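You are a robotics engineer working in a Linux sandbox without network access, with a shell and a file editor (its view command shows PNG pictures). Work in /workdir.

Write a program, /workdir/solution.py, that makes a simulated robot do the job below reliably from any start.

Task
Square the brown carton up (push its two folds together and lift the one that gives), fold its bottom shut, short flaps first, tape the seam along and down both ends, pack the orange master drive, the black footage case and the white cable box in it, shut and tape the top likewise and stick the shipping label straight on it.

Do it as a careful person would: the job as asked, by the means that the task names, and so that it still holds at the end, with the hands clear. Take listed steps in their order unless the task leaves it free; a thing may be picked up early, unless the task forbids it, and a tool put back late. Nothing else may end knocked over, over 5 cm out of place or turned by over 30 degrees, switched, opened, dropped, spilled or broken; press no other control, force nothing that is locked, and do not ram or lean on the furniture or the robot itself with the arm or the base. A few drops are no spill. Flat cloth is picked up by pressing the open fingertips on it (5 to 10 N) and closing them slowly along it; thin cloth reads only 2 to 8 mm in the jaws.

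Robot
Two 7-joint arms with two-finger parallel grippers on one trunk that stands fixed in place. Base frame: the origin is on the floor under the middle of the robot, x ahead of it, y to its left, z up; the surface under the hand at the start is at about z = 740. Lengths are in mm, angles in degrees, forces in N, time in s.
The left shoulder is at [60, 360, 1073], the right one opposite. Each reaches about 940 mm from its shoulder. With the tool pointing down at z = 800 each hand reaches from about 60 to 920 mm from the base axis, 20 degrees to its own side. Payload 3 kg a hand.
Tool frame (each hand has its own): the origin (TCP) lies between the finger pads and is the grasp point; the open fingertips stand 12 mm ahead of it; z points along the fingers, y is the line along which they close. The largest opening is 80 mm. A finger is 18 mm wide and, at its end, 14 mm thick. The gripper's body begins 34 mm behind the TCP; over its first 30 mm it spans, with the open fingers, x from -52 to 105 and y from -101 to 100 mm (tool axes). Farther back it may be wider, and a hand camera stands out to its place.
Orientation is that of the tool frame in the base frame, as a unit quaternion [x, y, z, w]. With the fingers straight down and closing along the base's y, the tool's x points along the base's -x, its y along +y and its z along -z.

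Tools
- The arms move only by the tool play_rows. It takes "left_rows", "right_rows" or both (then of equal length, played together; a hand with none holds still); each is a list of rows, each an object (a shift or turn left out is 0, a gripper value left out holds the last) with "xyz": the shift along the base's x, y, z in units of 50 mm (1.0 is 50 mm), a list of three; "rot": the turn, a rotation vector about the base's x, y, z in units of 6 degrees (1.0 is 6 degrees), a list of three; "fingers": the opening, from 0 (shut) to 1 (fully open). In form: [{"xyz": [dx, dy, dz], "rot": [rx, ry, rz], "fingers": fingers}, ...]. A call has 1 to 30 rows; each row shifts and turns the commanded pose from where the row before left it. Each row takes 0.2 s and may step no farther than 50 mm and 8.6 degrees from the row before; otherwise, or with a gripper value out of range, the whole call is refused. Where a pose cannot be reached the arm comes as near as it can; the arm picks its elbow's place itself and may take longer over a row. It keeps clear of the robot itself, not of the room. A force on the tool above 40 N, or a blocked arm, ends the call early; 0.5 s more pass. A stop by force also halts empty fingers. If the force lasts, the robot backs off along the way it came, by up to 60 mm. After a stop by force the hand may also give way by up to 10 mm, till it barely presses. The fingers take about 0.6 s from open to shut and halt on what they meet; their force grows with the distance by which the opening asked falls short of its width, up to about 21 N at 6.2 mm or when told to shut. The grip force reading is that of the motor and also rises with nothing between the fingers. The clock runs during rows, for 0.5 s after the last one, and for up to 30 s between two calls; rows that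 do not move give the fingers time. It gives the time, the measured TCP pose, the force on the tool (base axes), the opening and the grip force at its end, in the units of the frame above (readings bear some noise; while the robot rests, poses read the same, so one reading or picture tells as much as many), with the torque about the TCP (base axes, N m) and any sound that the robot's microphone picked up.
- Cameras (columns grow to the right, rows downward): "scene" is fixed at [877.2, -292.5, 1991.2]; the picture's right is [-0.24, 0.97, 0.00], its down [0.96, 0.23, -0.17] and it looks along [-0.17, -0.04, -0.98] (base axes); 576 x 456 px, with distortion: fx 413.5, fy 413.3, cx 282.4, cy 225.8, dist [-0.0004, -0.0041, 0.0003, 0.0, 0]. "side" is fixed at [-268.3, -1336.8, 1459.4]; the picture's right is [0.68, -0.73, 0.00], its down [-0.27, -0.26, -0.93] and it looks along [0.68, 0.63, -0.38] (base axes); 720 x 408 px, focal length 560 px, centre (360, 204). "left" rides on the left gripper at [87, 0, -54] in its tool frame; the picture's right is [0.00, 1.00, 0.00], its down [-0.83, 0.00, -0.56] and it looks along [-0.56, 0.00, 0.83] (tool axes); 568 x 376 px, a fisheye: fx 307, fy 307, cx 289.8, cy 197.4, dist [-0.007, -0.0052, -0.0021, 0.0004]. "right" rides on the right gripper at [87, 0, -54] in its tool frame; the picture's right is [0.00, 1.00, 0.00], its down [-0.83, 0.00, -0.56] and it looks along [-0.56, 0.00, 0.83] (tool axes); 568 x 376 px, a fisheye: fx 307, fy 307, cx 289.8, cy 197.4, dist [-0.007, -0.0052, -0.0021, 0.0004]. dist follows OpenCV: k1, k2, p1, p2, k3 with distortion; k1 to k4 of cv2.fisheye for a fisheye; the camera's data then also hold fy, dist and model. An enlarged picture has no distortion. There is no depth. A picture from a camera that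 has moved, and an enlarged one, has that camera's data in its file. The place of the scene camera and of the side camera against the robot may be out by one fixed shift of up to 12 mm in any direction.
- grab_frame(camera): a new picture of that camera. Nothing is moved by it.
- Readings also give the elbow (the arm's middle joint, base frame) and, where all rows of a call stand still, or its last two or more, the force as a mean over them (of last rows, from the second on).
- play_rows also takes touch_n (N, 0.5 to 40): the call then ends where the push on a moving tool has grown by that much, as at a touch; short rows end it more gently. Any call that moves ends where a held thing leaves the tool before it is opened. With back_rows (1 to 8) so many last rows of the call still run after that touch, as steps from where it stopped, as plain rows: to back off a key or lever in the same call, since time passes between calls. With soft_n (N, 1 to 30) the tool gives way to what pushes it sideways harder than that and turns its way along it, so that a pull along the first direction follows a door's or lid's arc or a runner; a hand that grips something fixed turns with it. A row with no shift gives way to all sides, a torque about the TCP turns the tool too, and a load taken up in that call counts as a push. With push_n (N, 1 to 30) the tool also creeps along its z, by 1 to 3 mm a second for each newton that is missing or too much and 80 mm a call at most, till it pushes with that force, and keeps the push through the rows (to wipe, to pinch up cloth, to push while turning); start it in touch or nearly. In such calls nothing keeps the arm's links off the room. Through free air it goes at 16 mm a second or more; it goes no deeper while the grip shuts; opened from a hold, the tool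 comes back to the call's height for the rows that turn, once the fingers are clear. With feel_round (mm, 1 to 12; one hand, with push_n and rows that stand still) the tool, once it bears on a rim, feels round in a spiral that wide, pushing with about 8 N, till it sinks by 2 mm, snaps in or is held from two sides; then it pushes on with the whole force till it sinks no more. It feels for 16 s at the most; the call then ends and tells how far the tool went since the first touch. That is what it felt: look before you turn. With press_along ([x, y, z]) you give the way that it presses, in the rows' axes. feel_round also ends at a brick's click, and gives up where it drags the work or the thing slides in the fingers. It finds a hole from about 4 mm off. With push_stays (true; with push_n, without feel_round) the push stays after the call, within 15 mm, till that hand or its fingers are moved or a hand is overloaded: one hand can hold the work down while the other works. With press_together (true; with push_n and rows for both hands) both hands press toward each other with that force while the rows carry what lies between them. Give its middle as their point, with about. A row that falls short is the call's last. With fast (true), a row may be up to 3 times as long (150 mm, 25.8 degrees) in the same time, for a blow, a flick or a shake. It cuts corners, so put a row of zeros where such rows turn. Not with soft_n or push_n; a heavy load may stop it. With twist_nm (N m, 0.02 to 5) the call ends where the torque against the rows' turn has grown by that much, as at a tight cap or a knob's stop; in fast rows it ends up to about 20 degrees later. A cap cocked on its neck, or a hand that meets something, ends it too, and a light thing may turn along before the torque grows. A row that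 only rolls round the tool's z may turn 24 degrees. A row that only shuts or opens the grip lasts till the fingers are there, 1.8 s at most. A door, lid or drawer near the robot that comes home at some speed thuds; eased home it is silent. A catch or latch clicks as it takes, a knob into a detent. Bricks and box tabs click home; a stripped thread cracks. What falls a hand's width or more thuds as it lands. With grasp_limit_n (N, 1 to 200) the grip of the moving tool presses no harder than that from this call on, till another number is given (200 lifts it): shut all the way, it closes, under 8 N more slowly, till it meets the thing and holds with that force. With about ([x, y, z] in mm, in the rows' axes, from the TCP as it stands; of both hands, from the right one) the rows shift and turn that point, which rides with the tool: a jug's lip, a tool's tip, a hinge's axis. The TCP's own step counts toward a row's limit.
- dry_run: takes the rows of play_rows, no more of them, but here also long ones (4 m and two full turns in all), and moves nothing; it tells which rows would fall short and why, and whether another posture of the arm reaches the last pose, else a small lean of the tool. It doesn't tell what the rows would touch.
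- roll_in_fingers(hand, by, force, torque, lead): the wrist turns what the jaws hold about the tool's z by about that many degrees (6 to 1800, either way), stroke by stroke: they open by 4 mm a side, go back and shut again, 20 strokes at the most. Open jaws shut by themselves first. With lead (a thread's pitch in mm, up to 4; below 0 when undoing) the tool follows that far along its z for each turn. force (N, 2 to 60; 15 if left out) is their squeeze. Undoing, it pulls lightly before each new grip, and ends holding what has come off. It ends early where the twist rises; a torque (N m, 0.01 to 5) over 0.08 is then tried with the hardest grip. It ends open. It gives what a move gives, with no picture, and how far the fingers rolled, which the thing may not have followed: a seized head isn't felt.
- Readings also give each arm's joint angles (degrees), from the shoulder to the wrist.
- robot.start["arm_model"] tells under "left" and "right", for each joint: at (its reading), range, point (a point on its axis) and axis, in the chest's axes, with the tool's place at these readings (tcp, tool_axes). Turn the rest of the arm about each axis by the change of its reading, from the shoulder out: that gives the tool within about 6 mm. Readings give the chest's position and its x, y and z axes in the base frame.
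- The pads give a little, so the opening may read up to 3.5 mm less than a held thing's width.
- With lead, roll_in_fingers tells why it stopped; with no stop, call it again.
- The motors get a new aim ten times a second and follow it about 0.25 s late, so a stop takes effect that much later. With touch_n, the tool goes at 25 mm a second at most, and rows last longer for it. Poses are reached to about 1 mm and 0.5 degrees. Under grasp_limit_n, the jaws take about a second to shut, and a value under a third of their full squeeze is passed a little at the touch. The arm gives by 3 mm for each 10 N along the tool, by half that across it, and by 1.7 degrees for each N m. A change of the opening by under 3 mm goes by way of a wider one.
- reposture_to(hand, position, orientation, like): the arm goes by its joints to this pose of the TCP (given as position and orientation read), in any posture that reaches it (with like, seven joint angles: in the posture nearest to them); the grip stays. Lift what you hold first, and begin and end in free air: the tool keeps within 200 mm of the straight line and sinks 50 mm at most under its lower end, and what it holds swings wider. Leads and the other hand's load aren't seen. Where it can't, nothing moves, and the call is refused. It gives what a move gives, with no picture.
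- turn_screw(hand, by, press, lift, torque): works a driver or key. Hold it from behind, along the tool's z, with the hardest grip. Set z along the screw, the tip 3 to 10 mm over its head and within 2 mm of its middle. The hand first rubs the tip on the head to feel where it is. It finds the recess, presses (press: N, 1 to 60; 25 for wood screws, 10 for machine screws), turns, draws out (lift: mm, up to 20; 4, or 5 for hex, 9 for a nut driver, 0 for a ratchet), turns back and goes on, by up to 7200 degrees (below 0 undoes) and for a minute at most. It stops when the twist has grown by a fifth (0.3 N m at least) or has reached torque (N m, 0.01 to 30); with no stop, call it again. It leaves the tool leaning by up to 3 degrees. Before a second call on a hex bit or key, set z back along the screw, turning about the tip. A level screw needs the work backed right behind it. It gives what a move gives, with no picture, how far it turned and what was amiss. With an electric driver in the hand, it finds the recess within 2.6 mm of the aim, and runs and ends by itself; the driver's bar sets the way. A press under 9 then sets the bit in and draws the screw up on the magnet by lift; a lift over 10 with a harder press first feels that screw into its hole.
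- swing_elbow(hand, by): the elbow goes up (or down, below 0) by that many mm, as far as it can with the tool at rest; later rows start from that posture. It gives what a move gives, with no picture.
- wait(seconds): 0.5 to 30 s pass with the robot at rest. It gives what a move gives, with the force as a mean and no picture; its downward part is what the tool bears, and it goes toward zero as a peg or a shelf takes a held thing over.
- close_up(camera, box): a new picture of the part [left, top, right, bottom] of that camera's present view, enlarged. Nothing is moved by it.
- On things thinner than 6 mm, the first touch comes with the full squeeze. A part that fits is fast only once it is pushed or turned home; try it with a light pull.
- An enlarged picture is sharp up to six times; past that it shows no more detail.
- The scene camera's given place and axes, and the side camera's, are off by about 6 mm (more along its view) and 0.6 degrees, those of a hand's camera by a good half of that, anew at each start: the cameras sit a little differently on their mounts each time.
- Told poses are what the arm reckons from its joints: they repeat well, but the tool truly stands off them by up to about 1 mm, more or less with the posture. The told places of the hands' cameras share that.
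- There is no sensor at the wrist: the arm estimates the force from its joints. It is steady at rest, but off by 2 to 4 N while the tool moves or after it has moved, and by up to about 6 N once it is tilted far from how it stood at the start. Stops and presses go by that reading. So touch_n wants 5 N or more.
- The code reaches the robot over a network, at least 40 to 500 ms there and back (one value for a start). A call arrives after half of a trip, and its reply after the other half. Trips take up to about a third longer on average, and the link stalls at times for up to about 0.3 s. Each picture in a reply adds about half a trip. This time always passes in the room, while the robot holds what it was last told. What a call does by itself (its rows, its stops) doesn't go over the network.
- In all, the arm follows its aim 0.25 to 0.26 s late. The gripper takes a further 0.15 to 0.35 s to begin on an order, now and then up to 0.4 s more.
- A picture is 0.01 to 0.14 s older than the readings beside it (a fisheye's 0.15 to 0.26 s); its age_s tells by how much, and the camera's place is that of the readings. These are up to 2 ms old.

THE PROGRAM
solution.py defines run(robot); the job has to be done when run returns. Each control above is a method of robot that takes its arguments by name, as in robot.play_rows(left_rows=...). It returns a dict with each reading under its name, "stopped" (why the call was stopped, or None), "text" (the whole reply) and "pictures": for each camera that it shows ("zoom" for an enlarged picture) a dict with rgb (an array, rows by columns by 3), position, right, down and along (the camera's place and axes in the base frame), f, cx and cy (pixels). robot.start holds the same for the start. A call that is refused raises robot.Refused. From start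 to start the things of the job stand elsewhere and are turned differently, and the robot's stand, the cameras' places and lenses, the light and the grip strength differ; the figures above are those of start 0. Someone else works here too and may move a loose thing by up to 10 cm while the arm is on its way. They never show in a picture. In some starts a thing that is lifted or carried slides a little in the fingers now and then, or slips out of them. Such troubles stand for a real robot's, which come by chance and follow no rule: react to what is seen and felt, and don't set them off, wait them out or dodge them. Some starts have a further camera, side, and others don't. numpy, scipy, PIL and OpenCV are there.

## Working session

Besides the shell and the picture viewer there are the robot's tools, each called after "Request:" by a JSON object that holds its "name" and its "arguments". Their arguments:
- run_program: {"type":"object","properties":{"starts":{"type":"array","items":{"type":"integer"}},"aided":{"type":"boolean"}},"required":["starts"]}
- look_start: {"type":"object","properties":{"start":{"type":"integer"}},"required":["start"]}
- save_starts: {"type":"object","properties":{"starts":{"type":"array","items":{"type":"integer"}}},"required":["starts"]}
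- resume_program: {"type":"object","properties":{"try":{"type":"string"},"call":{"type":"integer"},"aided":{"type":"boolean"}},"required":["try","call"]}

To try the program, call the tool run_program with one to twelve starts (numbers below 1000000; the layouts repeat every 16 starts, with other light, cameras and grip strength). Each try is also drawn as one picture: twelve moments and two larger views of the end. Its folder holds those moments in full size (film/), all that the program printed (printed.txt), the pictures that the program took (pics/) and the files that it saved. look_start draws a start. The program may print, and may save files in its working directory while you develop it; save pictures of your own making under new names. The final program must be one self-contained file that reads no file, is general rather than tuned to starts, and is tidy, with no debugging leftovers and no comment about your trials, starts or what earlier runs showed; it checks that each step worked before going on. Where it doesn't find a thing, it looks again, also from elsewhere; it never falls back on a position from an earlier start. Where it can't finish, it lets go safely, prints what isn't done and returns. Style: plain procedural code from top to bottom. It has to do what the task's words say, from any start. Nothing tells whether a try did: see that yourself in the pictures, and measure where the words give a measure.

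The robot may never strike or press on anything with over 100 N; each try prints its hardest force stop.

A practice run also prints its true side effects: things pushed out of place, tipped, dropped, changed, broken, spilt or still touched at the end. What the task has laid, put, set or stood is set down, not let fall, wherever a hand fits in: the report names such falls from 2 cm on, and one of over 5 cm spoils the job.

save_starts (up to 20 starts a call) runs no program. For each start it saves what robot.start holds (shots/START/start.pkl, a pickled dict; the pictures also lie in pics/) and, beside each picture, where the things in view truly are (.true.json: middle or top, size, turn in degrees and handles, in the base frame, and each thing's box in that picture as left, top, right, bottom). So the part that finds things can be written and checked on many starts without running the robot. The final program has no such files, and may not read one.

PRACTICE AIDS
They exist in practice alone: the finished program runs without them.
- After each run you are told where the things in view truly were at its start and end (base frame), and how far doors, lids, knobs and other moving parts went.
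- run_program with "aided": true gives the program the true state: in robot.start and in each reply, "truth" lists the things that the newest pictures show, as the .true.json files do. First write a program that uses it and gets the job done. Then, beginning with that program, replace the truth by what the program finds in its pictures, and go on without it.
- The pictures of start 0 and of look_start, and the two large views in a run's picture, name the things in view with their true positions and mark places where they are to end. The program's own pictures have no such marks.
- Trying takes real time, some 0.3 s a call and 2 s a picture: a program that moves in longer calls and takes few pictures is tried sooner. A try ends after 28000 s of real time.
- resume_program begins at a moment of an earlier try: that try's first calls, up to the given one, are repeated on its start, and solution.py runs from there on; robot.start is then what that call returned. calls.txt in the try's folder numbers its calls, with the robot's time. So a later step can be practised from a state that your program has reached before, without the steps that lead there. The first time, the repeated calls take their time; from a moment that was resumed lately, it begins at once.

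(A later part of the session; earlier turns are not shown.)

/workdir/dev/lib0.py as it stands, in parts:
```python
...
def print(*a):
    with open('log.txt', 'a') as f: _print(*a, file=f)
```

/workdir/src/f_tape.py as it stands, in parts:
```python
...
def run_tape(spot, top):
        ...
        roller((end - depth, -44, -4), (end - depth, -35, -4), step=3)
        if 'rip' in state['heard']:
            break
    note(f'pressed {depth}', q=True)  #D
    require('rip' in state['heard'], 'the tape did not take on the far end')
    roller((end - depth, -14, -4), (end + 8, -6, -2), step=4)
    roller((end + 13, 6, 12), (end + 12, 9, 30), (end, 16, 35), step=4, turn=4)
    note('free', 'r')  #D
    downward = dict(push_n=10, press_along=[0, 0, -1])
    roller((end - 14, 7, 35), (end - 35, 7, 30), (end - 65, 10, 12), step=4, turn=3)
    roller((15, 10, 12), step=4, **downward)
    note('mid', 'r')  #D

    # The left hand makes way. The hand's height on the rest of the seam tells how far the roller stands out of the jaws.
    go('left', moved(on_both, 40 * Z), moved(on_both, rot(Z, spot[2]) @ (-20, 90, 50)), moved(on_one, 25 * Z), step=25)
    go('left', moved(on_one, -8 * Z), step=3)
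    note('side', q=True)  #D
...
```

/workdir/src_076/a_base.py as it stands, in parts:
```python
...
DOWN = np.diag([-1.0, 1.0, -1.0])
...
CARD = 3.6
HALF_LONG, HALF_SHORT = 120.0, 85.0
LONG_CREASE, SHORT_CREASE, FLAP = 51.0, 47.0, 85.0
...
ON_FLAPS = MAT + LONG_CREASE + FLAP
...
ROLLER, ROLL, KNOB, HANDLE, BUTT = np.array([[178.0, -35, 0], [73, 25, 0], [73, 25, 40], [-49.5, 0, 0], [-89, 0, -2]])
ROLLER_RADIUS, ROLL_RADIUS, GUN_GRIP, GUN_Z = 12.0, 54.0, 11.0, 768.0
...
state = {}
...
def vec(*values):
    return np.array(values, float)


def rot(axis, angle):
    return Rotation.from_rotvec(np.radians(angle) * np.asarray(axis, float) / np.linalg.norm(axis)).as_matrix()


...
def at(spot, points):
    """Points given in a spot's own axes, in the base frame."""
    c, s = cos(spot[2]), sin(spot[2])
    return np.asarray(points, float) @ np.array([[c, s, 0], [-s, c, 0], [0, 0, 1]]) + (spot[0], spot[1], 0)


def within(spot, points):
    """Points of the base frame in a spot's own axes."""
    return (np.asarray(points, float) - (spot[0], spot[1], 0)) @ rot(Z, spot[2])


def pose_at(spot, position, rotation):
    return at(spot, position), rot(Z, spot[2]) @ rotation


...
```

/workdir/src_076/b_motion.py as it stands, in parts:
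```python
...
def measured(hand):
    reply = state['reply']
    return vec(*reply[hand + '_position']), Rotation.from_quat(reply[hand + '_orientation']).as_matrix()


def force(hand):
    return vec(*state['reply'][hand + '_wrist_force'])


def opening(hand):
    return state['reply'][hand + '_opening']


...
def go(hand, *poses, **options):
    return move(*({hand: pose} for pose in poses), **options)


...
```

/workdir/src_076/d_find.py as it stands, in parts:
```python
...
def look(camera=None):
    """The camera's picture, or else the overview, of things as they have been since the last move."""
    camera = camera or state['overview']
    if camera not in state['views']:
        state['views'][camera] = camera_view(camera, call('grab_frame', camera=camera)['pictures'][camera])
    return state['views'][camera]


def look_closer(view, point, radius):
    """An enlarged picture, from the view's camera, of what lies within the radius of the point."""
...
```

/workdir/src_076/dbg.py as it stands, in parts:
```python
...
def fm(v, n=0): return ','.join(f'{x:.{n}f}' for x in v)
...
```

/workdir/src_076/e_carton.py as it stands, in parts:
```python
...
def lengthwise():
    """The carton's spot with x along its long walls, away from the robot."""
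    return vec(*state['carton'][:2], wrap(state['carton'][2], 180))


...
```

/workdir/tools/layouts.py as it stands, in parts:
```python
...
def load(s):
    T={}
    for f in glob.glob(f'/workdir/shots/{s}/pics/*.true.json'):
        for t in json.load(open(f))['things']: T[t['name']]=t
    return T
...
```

```bash
cd /workdir && python3 - <<'E'
import glob,re
rows=[]
for f in sorted(glob.glob('runs/0[5-7]*_start*/log.txt')):
    step=None; cur={}; lastc=''
    for l in open(f):
        m=re.match(r'== (\d+)',l)
        if m: step=int(m[1])
        if re.match(r'\[\d+\] carton',l): lastc=l.strip()
        m=re.match(r'\[\d+\] (pressed|free|mid|side|top reach)',l)
        if m:
            r=re.search(r'rip(\d+)',l); cur[m[1]]=int(r[1]) if r else 0
            if m[1]=='mid': cur['midl']=l.strip()
            if m[1]=='top reach':
                rows.append((f.split('/')[1],step,cur,lastc)); cur={}
print(len(rows))
from collections import Counter
print(Counter((s,c.get('top reach')) for _,s,c,_ in rows))
for n,s,c,lc in rows:
    if c['top reach']<10: print(n,s,c.get('free'),c.get('mid'),c.get('side'),c['top reach'],c.get('midl'),lc[:70])
E
```

```text
132
Counter({(4, 12): 26, (4, 11): 25, (10, 12): 24, (10, 13): 14, (4, 13): 13, (10, 11): 12, (4, 10): 6, (10, 14): 4, (10, 10): 3, (4, 9): 2, (10, 9): 1, (4, 8): 1, (4, 5): 1})
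065_start139 4 2 5 5 9 [251] mid |r 595,-270,1119 d-1,-2,6 F5,1,7 o22 bb90 fb90 lb90 rb92 rip5 [196] carton 581.3,-265.8,11.5,1.0 c0.26,0.26 yaw 12.0
066_start156 10 1 5 5 9 [660] mid |r 518,-314,1034 d-1,-0,3 e0.9 F0,1,4 o24 bb90 bt90 fb90 ft90 lb90 lt92 rb90 rt93 rw88 rip5 [620] carton 503.1,-314.0,21.5,-2.7 c0.24,0.20 yaw -159.0 or:1,-13,758
075_start160 4 2 6 7 8 [135] mid |r 607,-273,1118 d1,1,4 e1.0 F4,3,7 o23 bb90 fb90 lb92 rb91 rip6 [114] carton 590.9,-272.6,14.1,1.9 c0.28,0.28 yaw 14.0
075_start168 4 2 5 5 9 [152] mid |r 606,-273,1117 d-1,1,4 F-0,-4,8 o22 bb90 fb90 lb94 rb94 rip5 [131] carton 591.7,-272.8,15.0,1.3 c0.27,0.26 yaw 15.0
077_start180 4 2 5 5 5 [140] mid |r 625,-267,1118 d-2,-1,4 F4,-1,6 o22 bb90 fb90 lb91 rb91 rip5 [112] carton 611.8,-263.7,9.8,3.3 c0.21,0.21 yaw 10.0
```

```bash
cd /workdir && cat mk.sh && cat src/z_run.py && sed -n '1,88p' src/dbg.py && grep -n "^state\|^CARD\|^HALF_LONG\|LONG_CREASE" src/a_base.py
```

```text
#!/bin/bash
# mk.sh final | mk.sh LAST [run step] : builds solution.py
cd /workdir/src
if [ "$1" = final ]; then cat [a-z]_*.py | grep -v '#D$' > ../solution.py
else (cat [a-z]_*.py dbg.py; echo "LAST = ${1:-99}"; [ -n "$2" ] && echo "RESUME = ('$2', $3)" || echo "RESUME = None"; [ -f extra.py ] && cat extra.py) > ../solution.py
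[ -n "$2" ] && grep "^== $3 " ../runs/$2/log.txt
fi; python3 -m py_compile ../solution.py

# ---------------------------------------------------------------- the job

def look_round():
    """Finds the mat and calibrates the overview: the scene camera if it looks from above, else the right hand's."""
    state['overview'] = 'scene' if state['robot'].start['pictures']['scene']['along'][2] < -sin(55) else 'right'
    park()
    find_mat()
    calibrate()
    park()
    find_mat()


STEPS = [
    ('look round', look_round),
    ('square the carton up', square_up),
    ('stand the carton bottom up', stand_bottom_up),
    ('fold the bottom shut', fold_shut, ON_FLAPS),
    ('tape the bottom', tape_seam, ON_FLAPS),
    ('turn the carton over', turn_over),
    *((f'pack the {name}', pack_item, name) for name in ITEMS),
    ('fold the top shut', fold_shut, ON_BOTTOM),
    ('tape the top', tape_seam, ON_BOTTOM),
    ('stick the label on', stick_label),
]


def succeeds(name, step, *arguments):
    try:
        step(*arguments)
    except (Unfinished, state['robot'].Refused) as trouble:
        print(f'An attempt to {name} failed: {trouble}')
        dbg_crash('RETRY')  #D
        return False
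    except Exception:  #D
        dbg_crash('CRASH')  #D
        raise  #D
    return True


def run(robot):
    state.update(robot=robot, reply=robot.start, heard='', correction=np.zeros(6), items=dict.fromkeys(ITEMS),
                 views={}, seen={}, prints={}, held={}, lifted=set(), doubted=np.zeros(3), greyness=0)
    state['aim'] = {hand: measured(hand) for hand in SIDE}
    for number, step in enumerate(STEPS):
        if not dbg_step(number, step[0]): continue  #D
        failures, state['begun'], state['tried'] = 0, set(), []
        while not succeeds(*step):
            failures += 1
            if not any(succeeds('let go', let_go) for _ in range(3)) or failures == 6:
                print('Not done: ' + '; '.join(name for name, *_ in STEPS[number:]))
                return
    print('Done: the carton is packed, taped and labelled.')


# ================= development aids
import pickle, os, time
np.set_printoptions(precision=1, suppress=True, linewidth=220)
D = {'truth': {}, 'fresh': set(), 'base': 0, 'n': 0, 'fits': 0, 't0': time.time()}
def fm(v, n=0): return ','.join(f'{x:.{n}f}' for x in v)
def dbg(*a):
    with open('log.txt', 'a') as f: print(*a, file=f)
def dbg_reply(control, r):
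    D['n'] += 1
    if r.get('truth'):
        D['fresh'] = {t['name'] for t in r['truth']}
        for t in r['truth']:
            D['truth'][t['name']] = t
            if 'carton' not in t['name'] and 'centre' in t:
                was = D.setdefault('was', {}).setdefault(t['name'], (t['centre'], D['n'])); d = np.subtract(t['centre'], was[0])
                inhand = any(np.linalg.norm(np.subtract(r.get(h + '_position', state['reply'][h + '_position']), t['centre'])) < 70 for h in state['held'])
                if np.linalg.norm(d) > 3.5 and not inhand: dbg(f"   [{was[1]}-{D['n']}] SHIFTED {t['name']} by {fm(d)} to {fm(t['centre'])} yaw {t.get('yaw')} tilt {t.get('tilt')}")
                D['was'][t['name']] = (t['centre'] if np.linalg.norm(d) > 3.5 else was[0], D['n'])
    for h in SIDE:
        q = r.get(h + '_joint angles'); flip = q is not None and abs(q[2]) > 85
        if flip and not D.get('flip' + h): dbg(f"   [{D['n']}] FLIP {h} q{fm(q)} at {fm(r[h + '_position'])}")
        if q is not None: D['flip' + h] = flip
    extra = {k: v for k, v in r.items() if not k.startswith(('left_', 'right_', 'chest', 'left joints', 'right joints', 'stop', 'hardest press')) and k not in ('text', 'time', 'truth', 'pictures') and not (k == 'heard' and not v.replace('rip', '').strip(', '))}
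    if extra and control not in ('grab_frame', 'close_up'): dbg(f"   [{D['n']}] extra", str(extra)[:230])
    if r.get('stopped') and 'changed by as much' not in r['stopped']: dbg(f"   [{D['n']}] STOP", r['stopped'][:120])
def tstr():
    T = D['truth']
    s = ' '.join(''.join(w[0] for w in n.split()[2:4]) + f"{T[n]['now']:.0f}" for n in sorted(D['fresh']) if 'now' in T[n] and 'carton' in n and abs(T[n]['now']) > 2.5 and n.split()[2:] not in (['back', 'wall'], ['left', 'wall']))
    return s
def note(tag, hands='lr', q=False):
    r = state['reply']; out = f"[{D['n']}] {tag}"
    for h in hands:
        h = {'l': 'left', 'r': 'right'}[h]
        p, R = measured(h); e = Rotation.from_matrix(R @ state['aim'][h][1].T).magnitude() * 57.3; d = p - state['aim'][h][0]
        out += f" |{h[0]} {fm(p)}" + (f" d{fm(d)}" if np.abs(d).max() > 1.5 else '') + (f" e{e:.1f}" if e > .8 else '') + f" F{fm(force(h))}" + (f" o{opening(h):.0f}" if 0.5 < opening(h) < 79 else '')
        if q: out += ' q' + fm(r[h + '_joint angles'])
    n = state['heard'].count('rip')
    dbg(out, tstr(), f'rip{n}' if n and 'right' in state['held'] else '')
def dbg_fit(view, shape, v, c):
    im = np.ascontiguousarray(view['rgb'][..., ::-1])
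    for p in shape(*v[3:]): cv2.polylines(im, [(cv2.convexHull(project(view, at(v, p)).astype(np.float32)) * 16).astype(np.int32)], True, (255, 255, 0), 1, cv2.LINE_AA, 4)
    cv2.putText(im, f"{D['n']} {c:.2f}", (5, 25), 0, .8, (255, 0, 255), 2)
    cv2.imwrite(f"fit{D['n']:03d}.jpg", im); D['view'] = view
def true_carton():
    T = D['truth']; F = D['fresh']
    for a, b in (('brown carton', 'brown carton back wall'), ('brown carton left wall', 'brown carton right wall')):
        if a in F and b in F: return (np.array(T[a]['centre']) + T[b]['centre']) / 2
def dbg_carton(view, shape, fit, cs):
    t = true_carton(); T = D['truth']; dbg_fit(view, shape, fit, max(cs))
    s = f" err {fm(fit[:2] - t[:2], 1)} z{t[2]:.0f}" if t is not None else ''
    if 'brown carton' in D['fresh']: s += f" yaw {T['brown carton']['yaw']}"
    for n in ITEMS:
        if n in D['fresh'] and n not in state['items']: s += f" {n[:2]}:{fm(within(fit, T[n]['centre']))}/{wrap(T[n]['yaw'] - fit[2], 180):.0f}"
    dbg(f"[{D['n']}] carton {fm(fit, 1)} c{fm(cs, 2)}" + s, tstr())
def dbg_bared(n):
    if n > 3: dbg(f"   [{D['n']}] bared", n)
def dbg_item(name, spot, c):
    t = D['truth'].get(name) if name in D['fresh'] else None
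    dbg(f"   {name[:5]} {fm(spot)} c{c:.2f}" + (f" err {fm(spot[:2] - t['centre'][:2], 1)},{wrap(spot[2] - t['yaw'] - 90, 180):.0f}" if t else ''))
def dbg_step(number, name):
    if RESUME and not D.get('resumed'):
        if number < RESUME[1]: return False
        saved, n = pickle.load(open(f'/workdir/runs/{RESUME[0]}/state{number}.pkl', 'rb'))
        state.update({k: v for k, v in saved.items() if k != 'lifted' or isinstance(v, set)}); D['n'] = n; D['resumed'] = True; state.setdefault('overview', 'scene')
    if number > LAST + 1: return False
    pickle.dump(({k: v for k, v in state.items() if k != 'robot'}, D['n']), open(f'state{number}.pkl', 'wb'))
    dbg(f"== {number} {name} [call {D['n']}] t={state['reply'].get('time')} real={time.time() - D['t0']:.0f}")
    return number <= LAST
def dbg_crash(tag):
    import traceback, sys
    dbg(f"{tag} [{D['n']}]", repr(sys.exc_info()[1])[:200], ' < '.join(f'{f.name}:{f.lineno}' for f in traceback.extract_tb(sys.exc_info()[2])[::-1]))
    note('then', q=True); call('grab_frame', camera='side' if 'side' in state['robot'].start.get('pictures', {'side': 0}) else 'scene')
def dbg_label():
    call('close_up', camera='side', box=[200, 60, 520, 300]) if 'side' in D.setdefault('cams', state['robot'].start.get('pictures', {})) else call('grab_frame', camera='scene')
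    t = D['truth'].get('shipping label')
    if t and 'shipping label' in D['fresh']: dbg('   label', {k: v for k, v in t.items() if k not in ('name', 'box', 'size', 'boxes')}, 'in carton', within(lengthwise(), t['centre']), round(wrap(t['yaw'] + 90 - lengthwise()[2], 180), 1))
def dbg_low(tag, value, usual):
    if value < usual: dbg(f"   [{D['n']}] LOW {tag} {value:.2f}")
def dbg_true(name):
    t = D['truth'].get(name) if name in D['fresh'] else None
    return f"true {fm(t['centre'])} yaw {t.get('yaw')} tilt {t.get('tilt')}" if t else ''
def dbg_side():
    if 'side' in D.setdefault('cams', state['robot'].start.get('pictures', {})) or RESUME:
        try: v = look('side'); cv2.imwrite(f"side{D['n']:03d}.jpg", look_closer(v, vec(620, -450, 880), 300)['rgb'][..., ::-1])
        except state['robot'].Refused: pass
DETAIL = False
25:CARD = 3.6
26:HALF_LONG, HALF_SHORT = 120.0, 85.0
27:LONG_CREASE, SHORT_CREASE, FLAP = 51.0, 47.0, 85.0
28:FLAT_SIZE = (2 * (HALF_LONG + HALF_SHORT), 2 * (LONG_CREASE + FLAP))
34:ON_FLAPS = MAT + LONG_CREASE + FLAP
35:ON_BOTTOM = MAT + LONG_CREASE + CARD / 2
42:CARRY_Z = ON_BOTTOM + LONG_CREASE + FLAP + 48
54:state = {}
```

```bash
cd /workdir && cp src/extra.py dev/extra_detail.py && cat > src/extra.py <<'E'
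def run(robot):
    saved, n = pickle.load(open('/workdir/runs/077_start180/state4.pkl', 'rb'))
    state.update(saved); state.update(robot=robot, reply=robot.start, heard='')
    state['carton'] = vec(611.8, -263.7, 9.8); spot = lengthwise(); top = ON_FLAPS + LONG_CREASE + CARD / 2
    end, along, reach = HALF_LONG + CARD, rot(Z, spot[2]) @ X, ROLLER - GUN_GRIP * X
    def gun_pose(x, z, lean, y=-5):
        axes = rot(Y, -lean) @ np.column_stack([-Z, X, -Y])
        return pose_at(spot, vec(x, y, top + z) - axes @ reach, axes @ DOWN)
    state['aim'] = {'left': measured('left'), 'right': gun_pose(end, 16, 35)}
    def roller(*stages, **options):
        n = len(state['heard']); x, z, lean = stages[-1][:3]
        go('right', *(gun_pose(*st) for st in stages), **options); r = state['reply']
        p, R = measured('right'); g = within(spot, p + R @ DOWN.T @ reach) - top * Z
        print(f" R {x - 123.6:.0f},{z},{lean} d{g[0] - x:.1f},{g[1]:.1f},{g[2] - z:.1f} F{fm((force('right') @ rot(Z, spot[2])), 1)} T{fm(vec(*r['right_wrist_torque']) @ rot(Z, spot[2]), 2)} o{opening('right'):.1f} t{r['time']}", state['heard'][n:], {k: v for k, v in r.items() if 'press' in k or 'push' in k})
    def down(n): return dict(push_n=n, press_along=[0, 0, -1])
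    exec(open('/workdir/dev/variant.py').read())
    roller((end - 60, 60, 12, -120), step=25)
    cv2.imwrite('/workdir/pics/v.jpg', look_closer(look('scene'), at(spot, top * Z), 160)['rgb'][..., ::-1])
E
cat > dev/variant.py <<'E'
for st in ((end - 14, 7, 35), (end - 35, 7, 30), (end - 65, 10, 12)): roller(st, step=4, turn=3)
for st in ((37, 10, 12), (15, 10, 12), (-15, 10, 12)): roller(st, step=4, **down(10))
E
./mk.sh 4; grep -n "def look_closer" -A8 src/c_vision.py | head -12
```

```text
(no output)
```

Request:
{"name": "resume_program", "arguments": {"try": "077_start180", "call": 135, "aided": true}}

```text
start 180: the program ran to its end; ended at 316 s after 9 calls; force stops 0; side effects: parcel back bottom is still touched; parcel front bottom is still touched; parcel gun is still touched; picture: runs/078_start180/film.png
truly, at the start (base frame, mm): brown carton middle [656.0, -181.0, 746.0], turned -90.0 degrees; orange master drive middle [583.0, 24.0, 755.0], turned 96.0 degrees; brown carton inside top [611.0, -181.0, 832.0], turned -90.0 degrees; black footage case middle [567.0, 122.0, 756.0], turned -46.0 degrees; white cable box middle [644.0, 313.0, 758.0], turned 171.0 degrees; shipping label middle [785.0, 90.0, 819.0], turned -90.0 degrees; brown carton back bottom flap middle [562.0, -351.0, 756.0], turned to 0.0 degrees (shut 90.0, open 0.0); brown carton back wall middle [655.0, -351.0, 756.0], turned to 178.0 degrees (shut 90.0, open 0.0); brown carton right bottom flap middle [565.0, -386.0, 749.0], turned to -0.0 degrees (shut 90.0, open 0.0); brown carton front bottom flap middle [562.0, -181.0, 746.0], turned to 0.0 degrees (shut 90.0, open 0.0); brown carton left bottom flap middle [566.0, -146.0, 753.0], turned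 to 0.0 degrees (shut 90.0, open 0.0); brown carton right wall middle [655.0, -386.0, 749.0], turned to 2.0 degrees (shut 90.0, open 0.0); brown carton left wall middle [656.0, -146.0, 753.0], turned to 2.0 degrees (shut 90.0, open 0.0); green packing mat middle [695.0, -220.0, 742.0], turned -90.0 degrees; brown carton back top flap middle [749.0, -351.0, 756.0], turned to 0.0 degrees (shut 90.0, open 0.0); brown carton front top flap middle [750.0, -181.0, 746.0], turned to 0.0 degrees (shut 90.0, open 0.0)
truly, at the end (base frame, mm): brown carton middle [623.0, -346.0, 880.0], turned 10.0 degrees; orange master drive middle [583.0, 24.0, 755.0], turned 96.0 degrees; brown carton inside top [608.0, -260.0, 925.0], turned 10.0 degrees; black footage case middle [567.0, 122.0, 756.0], turned -46.0 degrees; white cable box middle [644.0, 314.0, 758.0], turned 171.0 degrees; shipping label middle [785.0, 90.0, 819.0], turned -90.0 degrees; brown carton left bottom flap middle [534.0, -275.0, 927.0], turned to 90.2 degrees (shut 90.0, open 0.0); red tape gun middle [716.0, -373.0, 1141.0], turned 12.0 degrees; brown carton left wall middle [491.0, -280.0, 880.0], turned to 87.7 degrees (shut 90.0, open 0.0); brown carton front bottom flap middle [615.0, -303.0, 931.0], turned to 90.3 degrees (shut 90.0, open 0.0); brown carton back bottom flap middle [607.0, -216.0, 931.0], turned to 90.3 degrees (shut 90.0, open 0.0); brown carton back wall middle [599.0, -173.0, 880.0], turned to 92.3 degrees (shut 90.0, open 0.0); brown carton right bottom flap middle [688.0, -244.0, 927.0], turned to 90.8 degrees (shut 90.0, open 0.0); brown carton left top flap middle [491.0, -280.0, 790.0], turned to 0.0 degrees (shut 90.0, open 0.0); brown carton front top flap middle [623.0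, -345.0, 787.0], turned to 0.5 degrees (shut 90.0, open 0.0); brown carton back top flap middle [600.0, -174.0, 787.0], turned to 1.2 degrees (shut 90.0, open 0.0)
truly, parts that move: brown carton back bottom flap turns from 90 (shut) to 0 (open) degrees: 0 at the start, -1.5 to 90.3 on the way, 90.3 at the end; brown carton back wall turns from 90 (shut) to 0 (open) degrees: 178 at the start, 47.2 to 178 on the way, 92.3 at the end; brown carton right bottom flap turns from 90 (shut) to 0 (open) degrees: -0 at the start, -0 to 162.7 on the way, 90.8 at the end; brown carton front bottom flap turns from 90 (shut) to 0 (open) degrees: 0 at the start, -1.5 to 90.3 on the way, 90.3 at the end; brown carton left bottom flap turns from 90 (shut) to 0 (open) degrees: 0 at the start, 0 to 161.9 on the way, 90.2 at the end; brown carton right wall turns from 90 (shut) to 0 (open) degrees: 2 at the start, 2 to 132.8 on the way, 87.7 at the end; brown carton left wall turns from 90 (shut) to 0 (open) degrees: 2 at the start, 2 to 132.8 on the way, 87.7 at the end; brown carton back top flap turns from 90 (shut) to 0 (open) degrees: 0 at the start, -0.1 to 2.6 on the way, 1.2 at the end
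 R -14,7,35 d4.6,-4.8,5.7 F2.9,-1.7,12.2 T-0.37,-0.91,0.38 o22.0 t304.6 rip {}
 R -35,7,30 d3.2,-5.9,4.6 F1.6,-0.8,8.7 T-0.36,-0.85,0.00 o22.6 t305.8  {}
 R -65,10,12 d1.8,-5.6,4.5 F1.2,-2.2,12.7 T-0.70,-0.74,-0.21 o22.9 t307.9 rip {}
 R -87,10,12 d-0.2,-5.7,4.6 F3.0,-1.1,6.1 T-0.52,-0.19,0.16 o22.0 t309.7 rip {}
 R -109,10,12 d-0.9,-6.5,4.7 F3.7,-1.5,5.5 T-0.63,-0.06,0.28 o22.0 t311.6  {}
 R -139,10,12 d-0.4,-6.0,4.7 F1.8,-1.7,7.3 T-0.65,-0.21,0.16 o22.0 t313.8  {}
 R -60,60,12 d-1.0,-120.6,2.8 F-1.3,-0.8,-1.8 T-0.69,-0.21,-0.10 o22.0 t315.6 snap {}
```

```bash
cd /workdir && cat > dev/variant.py <<'E'
for st in ((end - 14, 7, 35), (end - 35, 7, 30), (end - 65, 10, 12)): roller(st, step=4, turn=3)
for st in ((37, 10, 12), (15, 10, 12), (-15, 10, 12)): roller(st, step=4)
E
```

```text
(no output)
```

Request:
{"name": "resume_program", "arguments": {"try": "077_start180", "call": 135}}

```text
start 180: the program ran to its end; ended at 316 s after 9 calls; force stops 0; side effects: parcel back bottom is still touched; parcel front bottom is still touched; parcel gun is still touched; picture: runs/079_start180/film.png
truly, at the start (base frame, mm): brown carton middle [656.0, -181.0, 746.0], turned -90.0 degrees; orange master drive middle [583.0, 24.0, 755.0], turned 96.0 degrees; brown carton inside top [611.0, -181.0, 832.0], turned -90.0 degrees; black footage case middle [567.0, 122.0, 756.0], turned -46.0 degrees; white cable box middle [644.0, 313.0, 758.0], turned 171.0 degrees; shipping label middle [785.0, 90.0, 819.0], turned -90.0 degrees; brown carton back bottom flap middle [562.0, -351.0, 756.0], turned to 0.0 degrees (shut 90.0, open 0.0); brown carton back wall middle [655.0, -351.0, 756.0], turned to 178.0 degrees (shut 90.0, open 0.0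); brown carton right bottom flap middle [565.0, -386.0, 749.0], turned to -0.0 degrees (shut 90.0, open 0.0); brown carton front bottom flap middle [562.0, -181.0, 746.0], turned to 0.0 degrees (shut 90.0, open 0.0); brown carton left bottom flap middle [566.0, -146.0, 753.0], turned to 0.0 degrees (shut 90.0, open 0.0); brown carton right wall middle [655.0, -386.0, 749.0], turned to 2.0 degrees (shut 90.0, open 0.0); brown carton left wall middle [656.0, -146.0, 753.0], turned to 2.0 degrees (shut 90.0, open 0.0); green packing mat middle [695.0, -220.0, 742.0], turned -90.0 degrees; brown carton back top flap middle [749.0, -351.0, 756.0], turned to 0.0 degrees (shut 90.0, open 0.0); brown carton front top flap middle [750.0, -181.0, 746.0], turned to 0.0 degrees (shut 90.0, open 0.0)
truly, at the end (base frame, mm): brown carton middle [623.0, -346.0, 880.0], turned 10.0 degrees; orange master drive middle [583.0, 24.0, 755.0], turned 96.0 degrees; brown carton inside top [608.0, -260.0, 925.0], turned 10.0 degrees; black footage case middle [567.0, 122.0, 756.0], turned -46.0 degrees; white cable box middle [644.0, 314.0, 758.0], turned 171.0 degrees; shipping label middle [785.0, 90.0, 819.0], turned -90.0 degrees; brown carton left bottom flap middle [534.0, -275.0, 927.0], turned to 90.2 degrees (shut 90.0, open 0.0); red tape gun middle [716.0, -372.0, 1136.0], turned 19.0 degrees; brown carton left wall middle [491.0, -280.0, 880.0], turned to 87.7 degrees (shut 90.0, open 0.0); brown carton front bottom flap middle [615.0, -303.0, 931.0], turned to 90.3 degrees (shut 90.0, open 0.0); brown carton back bottom flap middle [607.0, -216.0, 931.0], turned to 90.3 degrees (shut 90.0, open 0.0); brown carton back wall middle [599.0, -173.0, 880.0], turned to 92.3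 degrees (shut 90.0, open 0.0); brown carton right bottom flap middle [688.0, -244.0, 927.0], turned to 90.8 degrees (shut 90.0, open 0.0); brown carton left top flap middle [491.0, -280.0, 790.0], turned to 0.0 degrees (shut 90.0, open 0.0); brown carton front top flap middle [623.0, -345.0, 787.0], turned to 0.5 degrees (shut 90.0, open 0.0); brown carton back top flap middle [599.0, -174.0, 787.0], turned to 1.2 degrees (shut 90.0, open 0.0)
truly, parts that move: brown carton back bottom flap turns from 90 (shut) to 0 (open) degrees: 0 at the start, 0 to 90.3 on the way, 90.3 at the end; brown carton back wall turns from 90 (shut) to 0 (open) degrees: 178 at the start, 92.3 to 178 on the way, 92.3 at the end; brown carton right bottom flap turns from 90 (shut) to 0 (open) degrees: -0 at the start, -0 to 90.8 on the way, 90.8 at the end; brown carton front bottom flap turns from 90 (shut) to 0 (open) degrees: 0 at the start, 0 to 90.3 on the way, 90.3 at the end; brown carton left bottom flap turns from 90 (shut) to 0 (open) degrees: 0 at the start, 0 to 90.2 on the way, 90.2 at the end; brown carton right wall turns from 90 (shut) to 0 (open) degrees: 2 at the start, 2 to 2 on the way, 2 at the end; brown carton left wall turns from 90 (shut) to 0 (open) degrees: 2 at the start, 2 to 87.7 on the way, 87.7 at the end; brown carton back top flap turns from 90 (shut) to 0 (open) degrees: 0 at the start, 0 to 1.5 on the way, 1.2 at the end
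 R -14,7,35 d4.6,-4.8,5.7 F2.9,-1.7,12.2 T-0.37,-0.91,0.38 o22.0 t304.6 rip {}
 R -35,7,30 d3.2,-5.9,4.6 F1.6,-0.8,8.7 T-0.36,-0.85,0.00 o22.6 t305.8  {}
 R -65,10,12 d1.8,-5.6,4.5 F1.2,-2.2,12.7 T-0.70,-0.74,-0.21 o22.9 t307.9 rip {}
 R -87,10,12 d2.9,-5.5,4.3 F3.9,-1.1,14.0 T-0.59,-0.61,0.17 o22.9 t309.7 rip {}
 R -109,10,12 d2.5,-5.3,4.2 F5.2,-1.8,14.1 T-0.81,-0.54,0.33 o22.9 t311.6 rip {}
 R -139,10,12 d3.4,-5.0,4.4 F2.8,-1.2,15.7 T-0.72,-0.69,0.20 o22.9 t313.8 rip {}
 R -60,60,12 d-2.1,-120.1,-2.3 F-1.2,-0.5,-1.7 T-0.70,-0.18,-0.10 o22.0 t315.6 snap {}
```

```bash
cd /workdir && cat > dev/variant.py <<'E'
for st in ((end - 14, 7, 35), (end - 35, 7, 30), (end - 65, 10, 12)): roller(st, step=4, turn=3)
for st in ((37, 12, 12), (10, 13, 12), (-17, 14, 12), (-44, 14.5, 12), (-71, 15, 12), (-98, 15.5, 12)): roller(st, step=4)
E
```

```text
(no output)
```

Request:
{"name": "resume_program", "arguments": {"try": "077_start180", "call": 135}}

```text
start 180: the program ran to its end; ended at 323 s after 12 calls; force stops 0; side effects: parcel back bottom is still touched; parcel front bottom is still touched; parcel gun is still touched; picture: runs/080_start180/film.png
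truly, at the start (base frame, mm): brown carton middle [656.0, -181.0, 746.0], turned -90.0 degrees; orange master drive middle [583.0, 24.0, 755.0], turned 96.0 degrees; brown carton inside top [611.0, -181.0, 832.0], turned -90.0 degrees; black footage case middle [567.0, 122.0, 756.0], turned -46.0 degrees; white cable box middle [644.0, 313.0, 758.0], turned 171.0 degrees; shipping label middle [785.0, 90.0, 819.0], turned -90.0 degrees; brown carton back bottom flap middle [562.0, -351.0, 756.0], turned to 0.0 degrees (shut 90.0, open 0.0); brown carton back wall middle [655.0, -351.0, 756.0], turned to 178.0 degrees (shut 90.0, open 0.0); brown carton right bottom flap middle [565.0, -386.0, 749.0], turned to -0.0 degrees (shut 90.0, open 0.0); brown carton front bottom flap middle [562.0, -181.0, 746.0], turned to 0.0 degrees (shut 90.0, open 0.0); brown carton left bottom flap middle [566.0, -146.0, 753.0], turned to 0.0 degrees (shut 90.0, open 0.0); brown carton right wall middle [655.0, -386.0, 749.0], turned to 2.0 degrees (shut 90.0, open 0.0); brown carton left wall middle [656.0, -146.0, 753.0], turned to 2.0 degrees (shut 90.0, open 0.0); green packing mat middle [695.0, -220.0, 742.0], turned -90.0 degrees; brown carton back top flap middle [749.0, -351.0, 756.0], turned to 0.0 degrees (shut 90.0, open 0.0); brown carton front top flap middle [750.0, -181.0, 746.0], turned to 0.0 degrees (shut 90.0, open 0.0)
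truly, at the end (base frame, mm): brown carton middle [622.0, -346.0, 880.0], turned 10.0 degrees; orange master drive middle [583.0, 24.0, 755.0], turned 96.0 degrees; brown carton inside top [607.0, -261.0, 925.0], turned 10.0 degrees; black footage case middle [567.0, 122.0, 756.0], turned -46.0 degrees; white cable box middle [644.0, 314.0, 758.0], turned 171.0 degrees; shipping label middle [785.0, 90.0, 819.0], turned -90.0 degrees; brown carton left bottom flap middle [533.0, -275.0, 927.0], turned to 90.2 degrees (shut 90.0, open 0.0); red tape gun middle [716.0, -365.0, 1130.0], turned 62.0 degrees; brown carton left wall middle [490.0, -281.0, 880.0], turned to 87.7 degrees (shut 90.0, open 0.0); brown carton front bottom flap middle [615.0, -304.0, 931.0], turned to 90.3 degrees (shut 90.0, open 0.0); brown carton back bottom flap middle [606.0, -217.0, 931.0], turned to 90.3 degrees (shut 90.0, open 0.0); brown carton back wall middle [599.0, -174.0, 880.0], turned to 92.3 degrees (shut 90.0, open 0.0); brown carton right bottom flap middle [688.0, -245.0, 927.0], turned to 90.8 degrees (shut 90.0, open 0.0); brown carton left top flap middle [490.0, -281.0, 790.0], turned to 0.0 degrees (shut 90.0, open 0.0); brown carton front top flap middle [622.0, -346.0, 787.0], turned to 0.4 degrees (shut 90.0, open 0.0); brown carton back top flap middle [599.0, -175.0, 787.0], turned to 1.0 degrees (shut 90.0, open 0.0)
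truly, parts that move: brown carton back bottom flap turns from 90 (shut) to 0 (open) degrees: 0 at the start, 0 to 90.3 on the way, 90.3 at the end; brown carton back wall turns from 90 (shut) to 0 (open) degrees: 178 at the start, 92.3 to 178 on the way, 92.3 at the end; brown carton right bottom flap turns from 90 (shut) to 0 (open) degrees: -0 at the start, -0 to 90.8 on the way, 90.8 at the end; brown carton front bottom flap turns from 90 (shut) to 0 (open) degrees: 0 at the start, 0 to 90.3 on the way, 90.3 at the end; brown carton left bottom flap turns from 90 (shut) to 0 (open) degrees: 0 at the start, 0 to 90.2 on the way, 90.2 at the end; brown carton right wall turns from 90 (shut) to 0 (open) degrees: 2 at the start, 2 to 2 on the way, 2 at the end; brown carton left wall turns from 90 (shut) to 0 (open) degrees: 2 at the start, 2 to 87.7 on the way, 87.7 at the end; brown carton back top flap turns from 90 (shut) to 0 (open) degrees: 0 at the start, -1 to 1.5 on the way, 1 at the end
 R -14,7,35 d4.6,-4.8,5.7 F2.9,-1.7,12.2 T-0.37,-0.91,0.38 o22.0 t304.6 rip {}
 R -35,7,30 d3.2,-5.9,4.6 F1.6,-0.8,8.7 T-0.36,-0.85,0.00 o22.6 t305.8  {}
 R -65,10,12 d1.8,-5.6,4.5 F1.2,-2.2,12.7 T-0.70,-0.74,-0.21 o22.9 t307.9 rip {}
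 R -87,12,12 d1.7,-5.4,2.4 F4.1,-1.2,11.5 T-0.60,-0.47,0.20 o22.9 t309.7 rip {}
 R -114,13,12 d1.4,-5.3,1.6 F3.8,-2.2,9.7 T-0.72,-0.26,0.27 o22.9 t311.8 rip {}
 R -141,14,12 d0.5,-5.8,0.7 F1.9,-1.2,7.9 T-0.58,-0.29,0.17 o22.3 t313.8 rip, rip {}
 R -168,14.5,12 d-0.4,-6.8,0.1 F2.3,-0.6,7.8 T-0.76,-0.31,0.29 o22.0 t315.8  {}
 R -195,15,12 d9.2,-7.5,0.7 F16.8,-3.5,5.5 T-0.48,-1.18,0.04 o23.2 t317.9  {}
 R -222,15.5,12 d16.7,-14.0,2.3 F24.8,-7.2,6.7 T-0.72,-2.09,-0.41 o27.5 t319.9  {}
 R -60,60,12 d-1.8,-123.1,-2.5 F-1.4,-0.9,-0.9 T-0.76,0.02,-0.07 o22.0 t322.3 snap {}
```

```bash
cd /workdir && cat > dev/variant.py <<'E'
for st in ((end - 14, 7, 35), (end - 35, 7, 30), (end - 65, 10, 12)): roller(st, step=4, turn=3)
for st in ((37, 10, 12), (15, 10, 12), (-15, 10, 12), (-40, 10, 12)): roller(st, step=4, **down(13))
E
```

```text
(no output)
```

Request:
{"name": "resume_program", "arguments": {"try": "077_start180", "call": 135}}

```text
start 180: the program ran to its end; ended at 318 s after 10 calls; force stops 0; side effects: parcel back bottom is still touched; parcel front bottom is still touched; parcel gun is still touched; picture: runs/081_start180/film.png
truly, at the start (base frame, mm): brown carton middle [656.0, -181.0, 746.0], turned -90.0 degrees; orange master drive middle [583.0, 24.0, 755.0], turned 96.0 degrees; brown carton inside top [611.0, -181.0, 832.0], turned -90.0 degrees; black footage case middle [567.0, 122.0, 756.0], turned -46.0 degrees; white cable box middle [644.0, 313.0, 758.0], turned 171.0 degrees; shipping label middle [785.0, 90.0, 819.0], turned -90.0 degrees; brown carton back bottom flap middle [562.0, -351.0, 756.0], turned to 0.0 degrees (shut 90.0, open 0.0); brown carton back wall middle [655.0, -351.0, 756.0],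 turned to 178.0 degrees (shut 90.0, open 0.0); brown carton right bottom flap middle [565.0, -386.0, 749.0], turned to -0.0 degrees (shut 90.0, open 0.0); brown carton front bottom flap middle [562.0, -181.0, 746.0], turned to 0.0 degrees (shut 90.0, open 0.0); brown carton left bottom flap middle [566.0, -146.0, 753.0], turned to 0.0 degrees (shut 90.0, open 0.0); brown carton right wall middle [655.0, -386.0, 749.0], turned to 2.0 degrees (shut 90.0, open 0.0); brown carton left wall middle [656.0, -146.0, 753.0], turned to 2.0 degrees (shut 90.0, open 0.0); green packing mat middle [695.0, -220.0, 742.0], turned -90.0 degrees; brown carton back top flap middle [749.0, -351.0, 756.0], turned to 0.0 degrees (shut 90.0, open 0.0); brown carton front top flap middle [750.0, -181.0, 746.0], turned to 0.0 degrees (shut 90.0, open 0.0)
truly, at the end (base frame, mm): brown carton middle [623.0, -346.0, 880.0], turned 10.0 degrees; orange master drive middle [583.0, 24.0, 755.0], turned 96.0 degrees; brown carton inside top [608.0, -260.0, 925.0], turned 10.0 degrees; black footage case middle [567.0, 122.0, 756.0], turned -46.0 degrees; white cable box middle [644.0, 314.0, 758.0], turned 171.0 degrees; shipping label middle [785.0, 90.0, 819.0], turned -90.0 degrees; brown carton left bottom flap middle [534.0, -275.0, 927.0], turned to 90.2 degrees (shut 90.0, open 0.0); red tape gun middle [716.0, -373.0, 1139.0], turned 11.0 degrees; brown carton left wall middle [491.0, -280.0, 880.0], turned to 87.7 degrees (shut 90.0, open 0.0); brown carton front bottom flap middle [615.0, -303.0, 931.0], turned to 90.3 degrees (shut 90.0, open 0.0); brown carton back bottom flap middle [607.0, -216.0, 931.0], turned to 90.3 degrees (shut 90.0, open 0.0); brown carton back wall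 middle [599.0, -173.0, 880.0], turned to 92.3 degrees (shut 90.0, open 0.0); brown carton right bottom flap middle [688.0, -244.0, 927.0], turned to 90.8 degrees (shut 90.0, open 0.0); brown carton left top flap middle [491.0, -280.0, 790.0], turned to 0.0 degrees (shut 90.0, open 0.0); brown carton front top flap middle [623.0, -345.0, 787.0], turned to 0.6 degrees (shut 90.0, open 0.0); brown carton back top flap middle [600.0, -174.0, 787.0], turned to 1.1 degrees (shut 90.0, open 0.0)
truly, parts that move: brown carton back bottom flap turns from 90 (shut) to 0 (open) degrees: 0 at the start, 0 to 90.3 on the way, 90.3 at the end; brown carton back wall turns from 90 (shut) to 0 (open) degrees: 178 at the start, 92.3 to 178 on the way, 92.3 at the end; brown carton right bottom flap turns from 90 (shut) to 0 (open) degrees: -0 at the start, -0 to 90.8 on the way, 90.8 at the end; brown carton front bottom flap turns from 90 (shut) to 0 (open) degrees: 0 at the start, 0 to 90.3 on the way, 90.3 at the end; brown carton left bottom flap turns from 90 (shut) to 0 (open) degrees: 0 at the start, 0 to 90.2 on the way, 90.2 at the end; brown carton right wall turns from 90 (shut) to 0 (open) degrees: 2 at the start, 2 to 2 on the way, 2 at the end; brown carton left wall turns from 90 (shut) to 0 (open) degrees: 2 at the start, 2 to 87.7 on the way, 87.7 at the end; brown carton back top flap turns from 90 (shut) to 0 (open) degrees: 0 at the start, 0 to 1.5 on the way, 1.1 at the end
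 R -14,7,35 d4.6,-4.8,5.7 F2.9,-1.7,12.2 T-0.37,-0.91,0.38 o22.0 t304.6 rip {}
 R -35,7,30 d3.2,-5.9,4.6 F1.6,-0.8,8.7 T-0.36,-0.85,0.00 o22.6 t305.8  {}
 R -65,10,12 d1.8,-5.6,4.5 F1.2,-2.2,12.7 T-0.70,-0.74,-0.21 o22.9 t307.9 rip {}
 R -87,10,12 d1.0,-5.4,4.5 F3.2,-1.3,9.1 T-0.55,-0.43,0.19 o22.9 t309.7 rip {}
 R -109,10,12 d1.5,-5.9,4.5 F4.5,-1.3,8.8 T-0.70,-0.30,0.34 o22.9 t311.6 rip {}
 R -139,10,12 d0.7,-5.2,4.6 F2.2,-1.4,10.7 T-0.67,-0.32,0.14 o22.0 t313.8 rip {}
 R -164,10,12 d-0.1,-5.5,4.6 F2.2,-0.6,7.5 T-0.76,-0.30,0.27 o22.0 t315.8  {}
 R -60,60,12 d-1.8,-120.5,1.2 F1.0,-2.9,-1.6 T-0.34,-0.00,0.18 o22.0 t317.9 snap {}
```

View /workdir/pics/v.jpg

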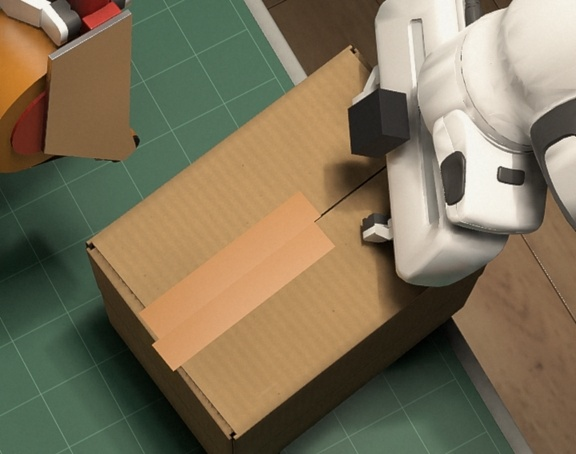

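```bash
cd /workdir && mv src/extra.py dev/extra_variant.py && sed -i 's/downward = dict(push_n=10, /downward = dict(push_n=14, /' src/f_tape.py && grep -n "downward = " src/f_tape.py && ./mk.sh 99
```

```text
189:    downward = dict(push_n=14, press_along=[0, 0, -1])
```

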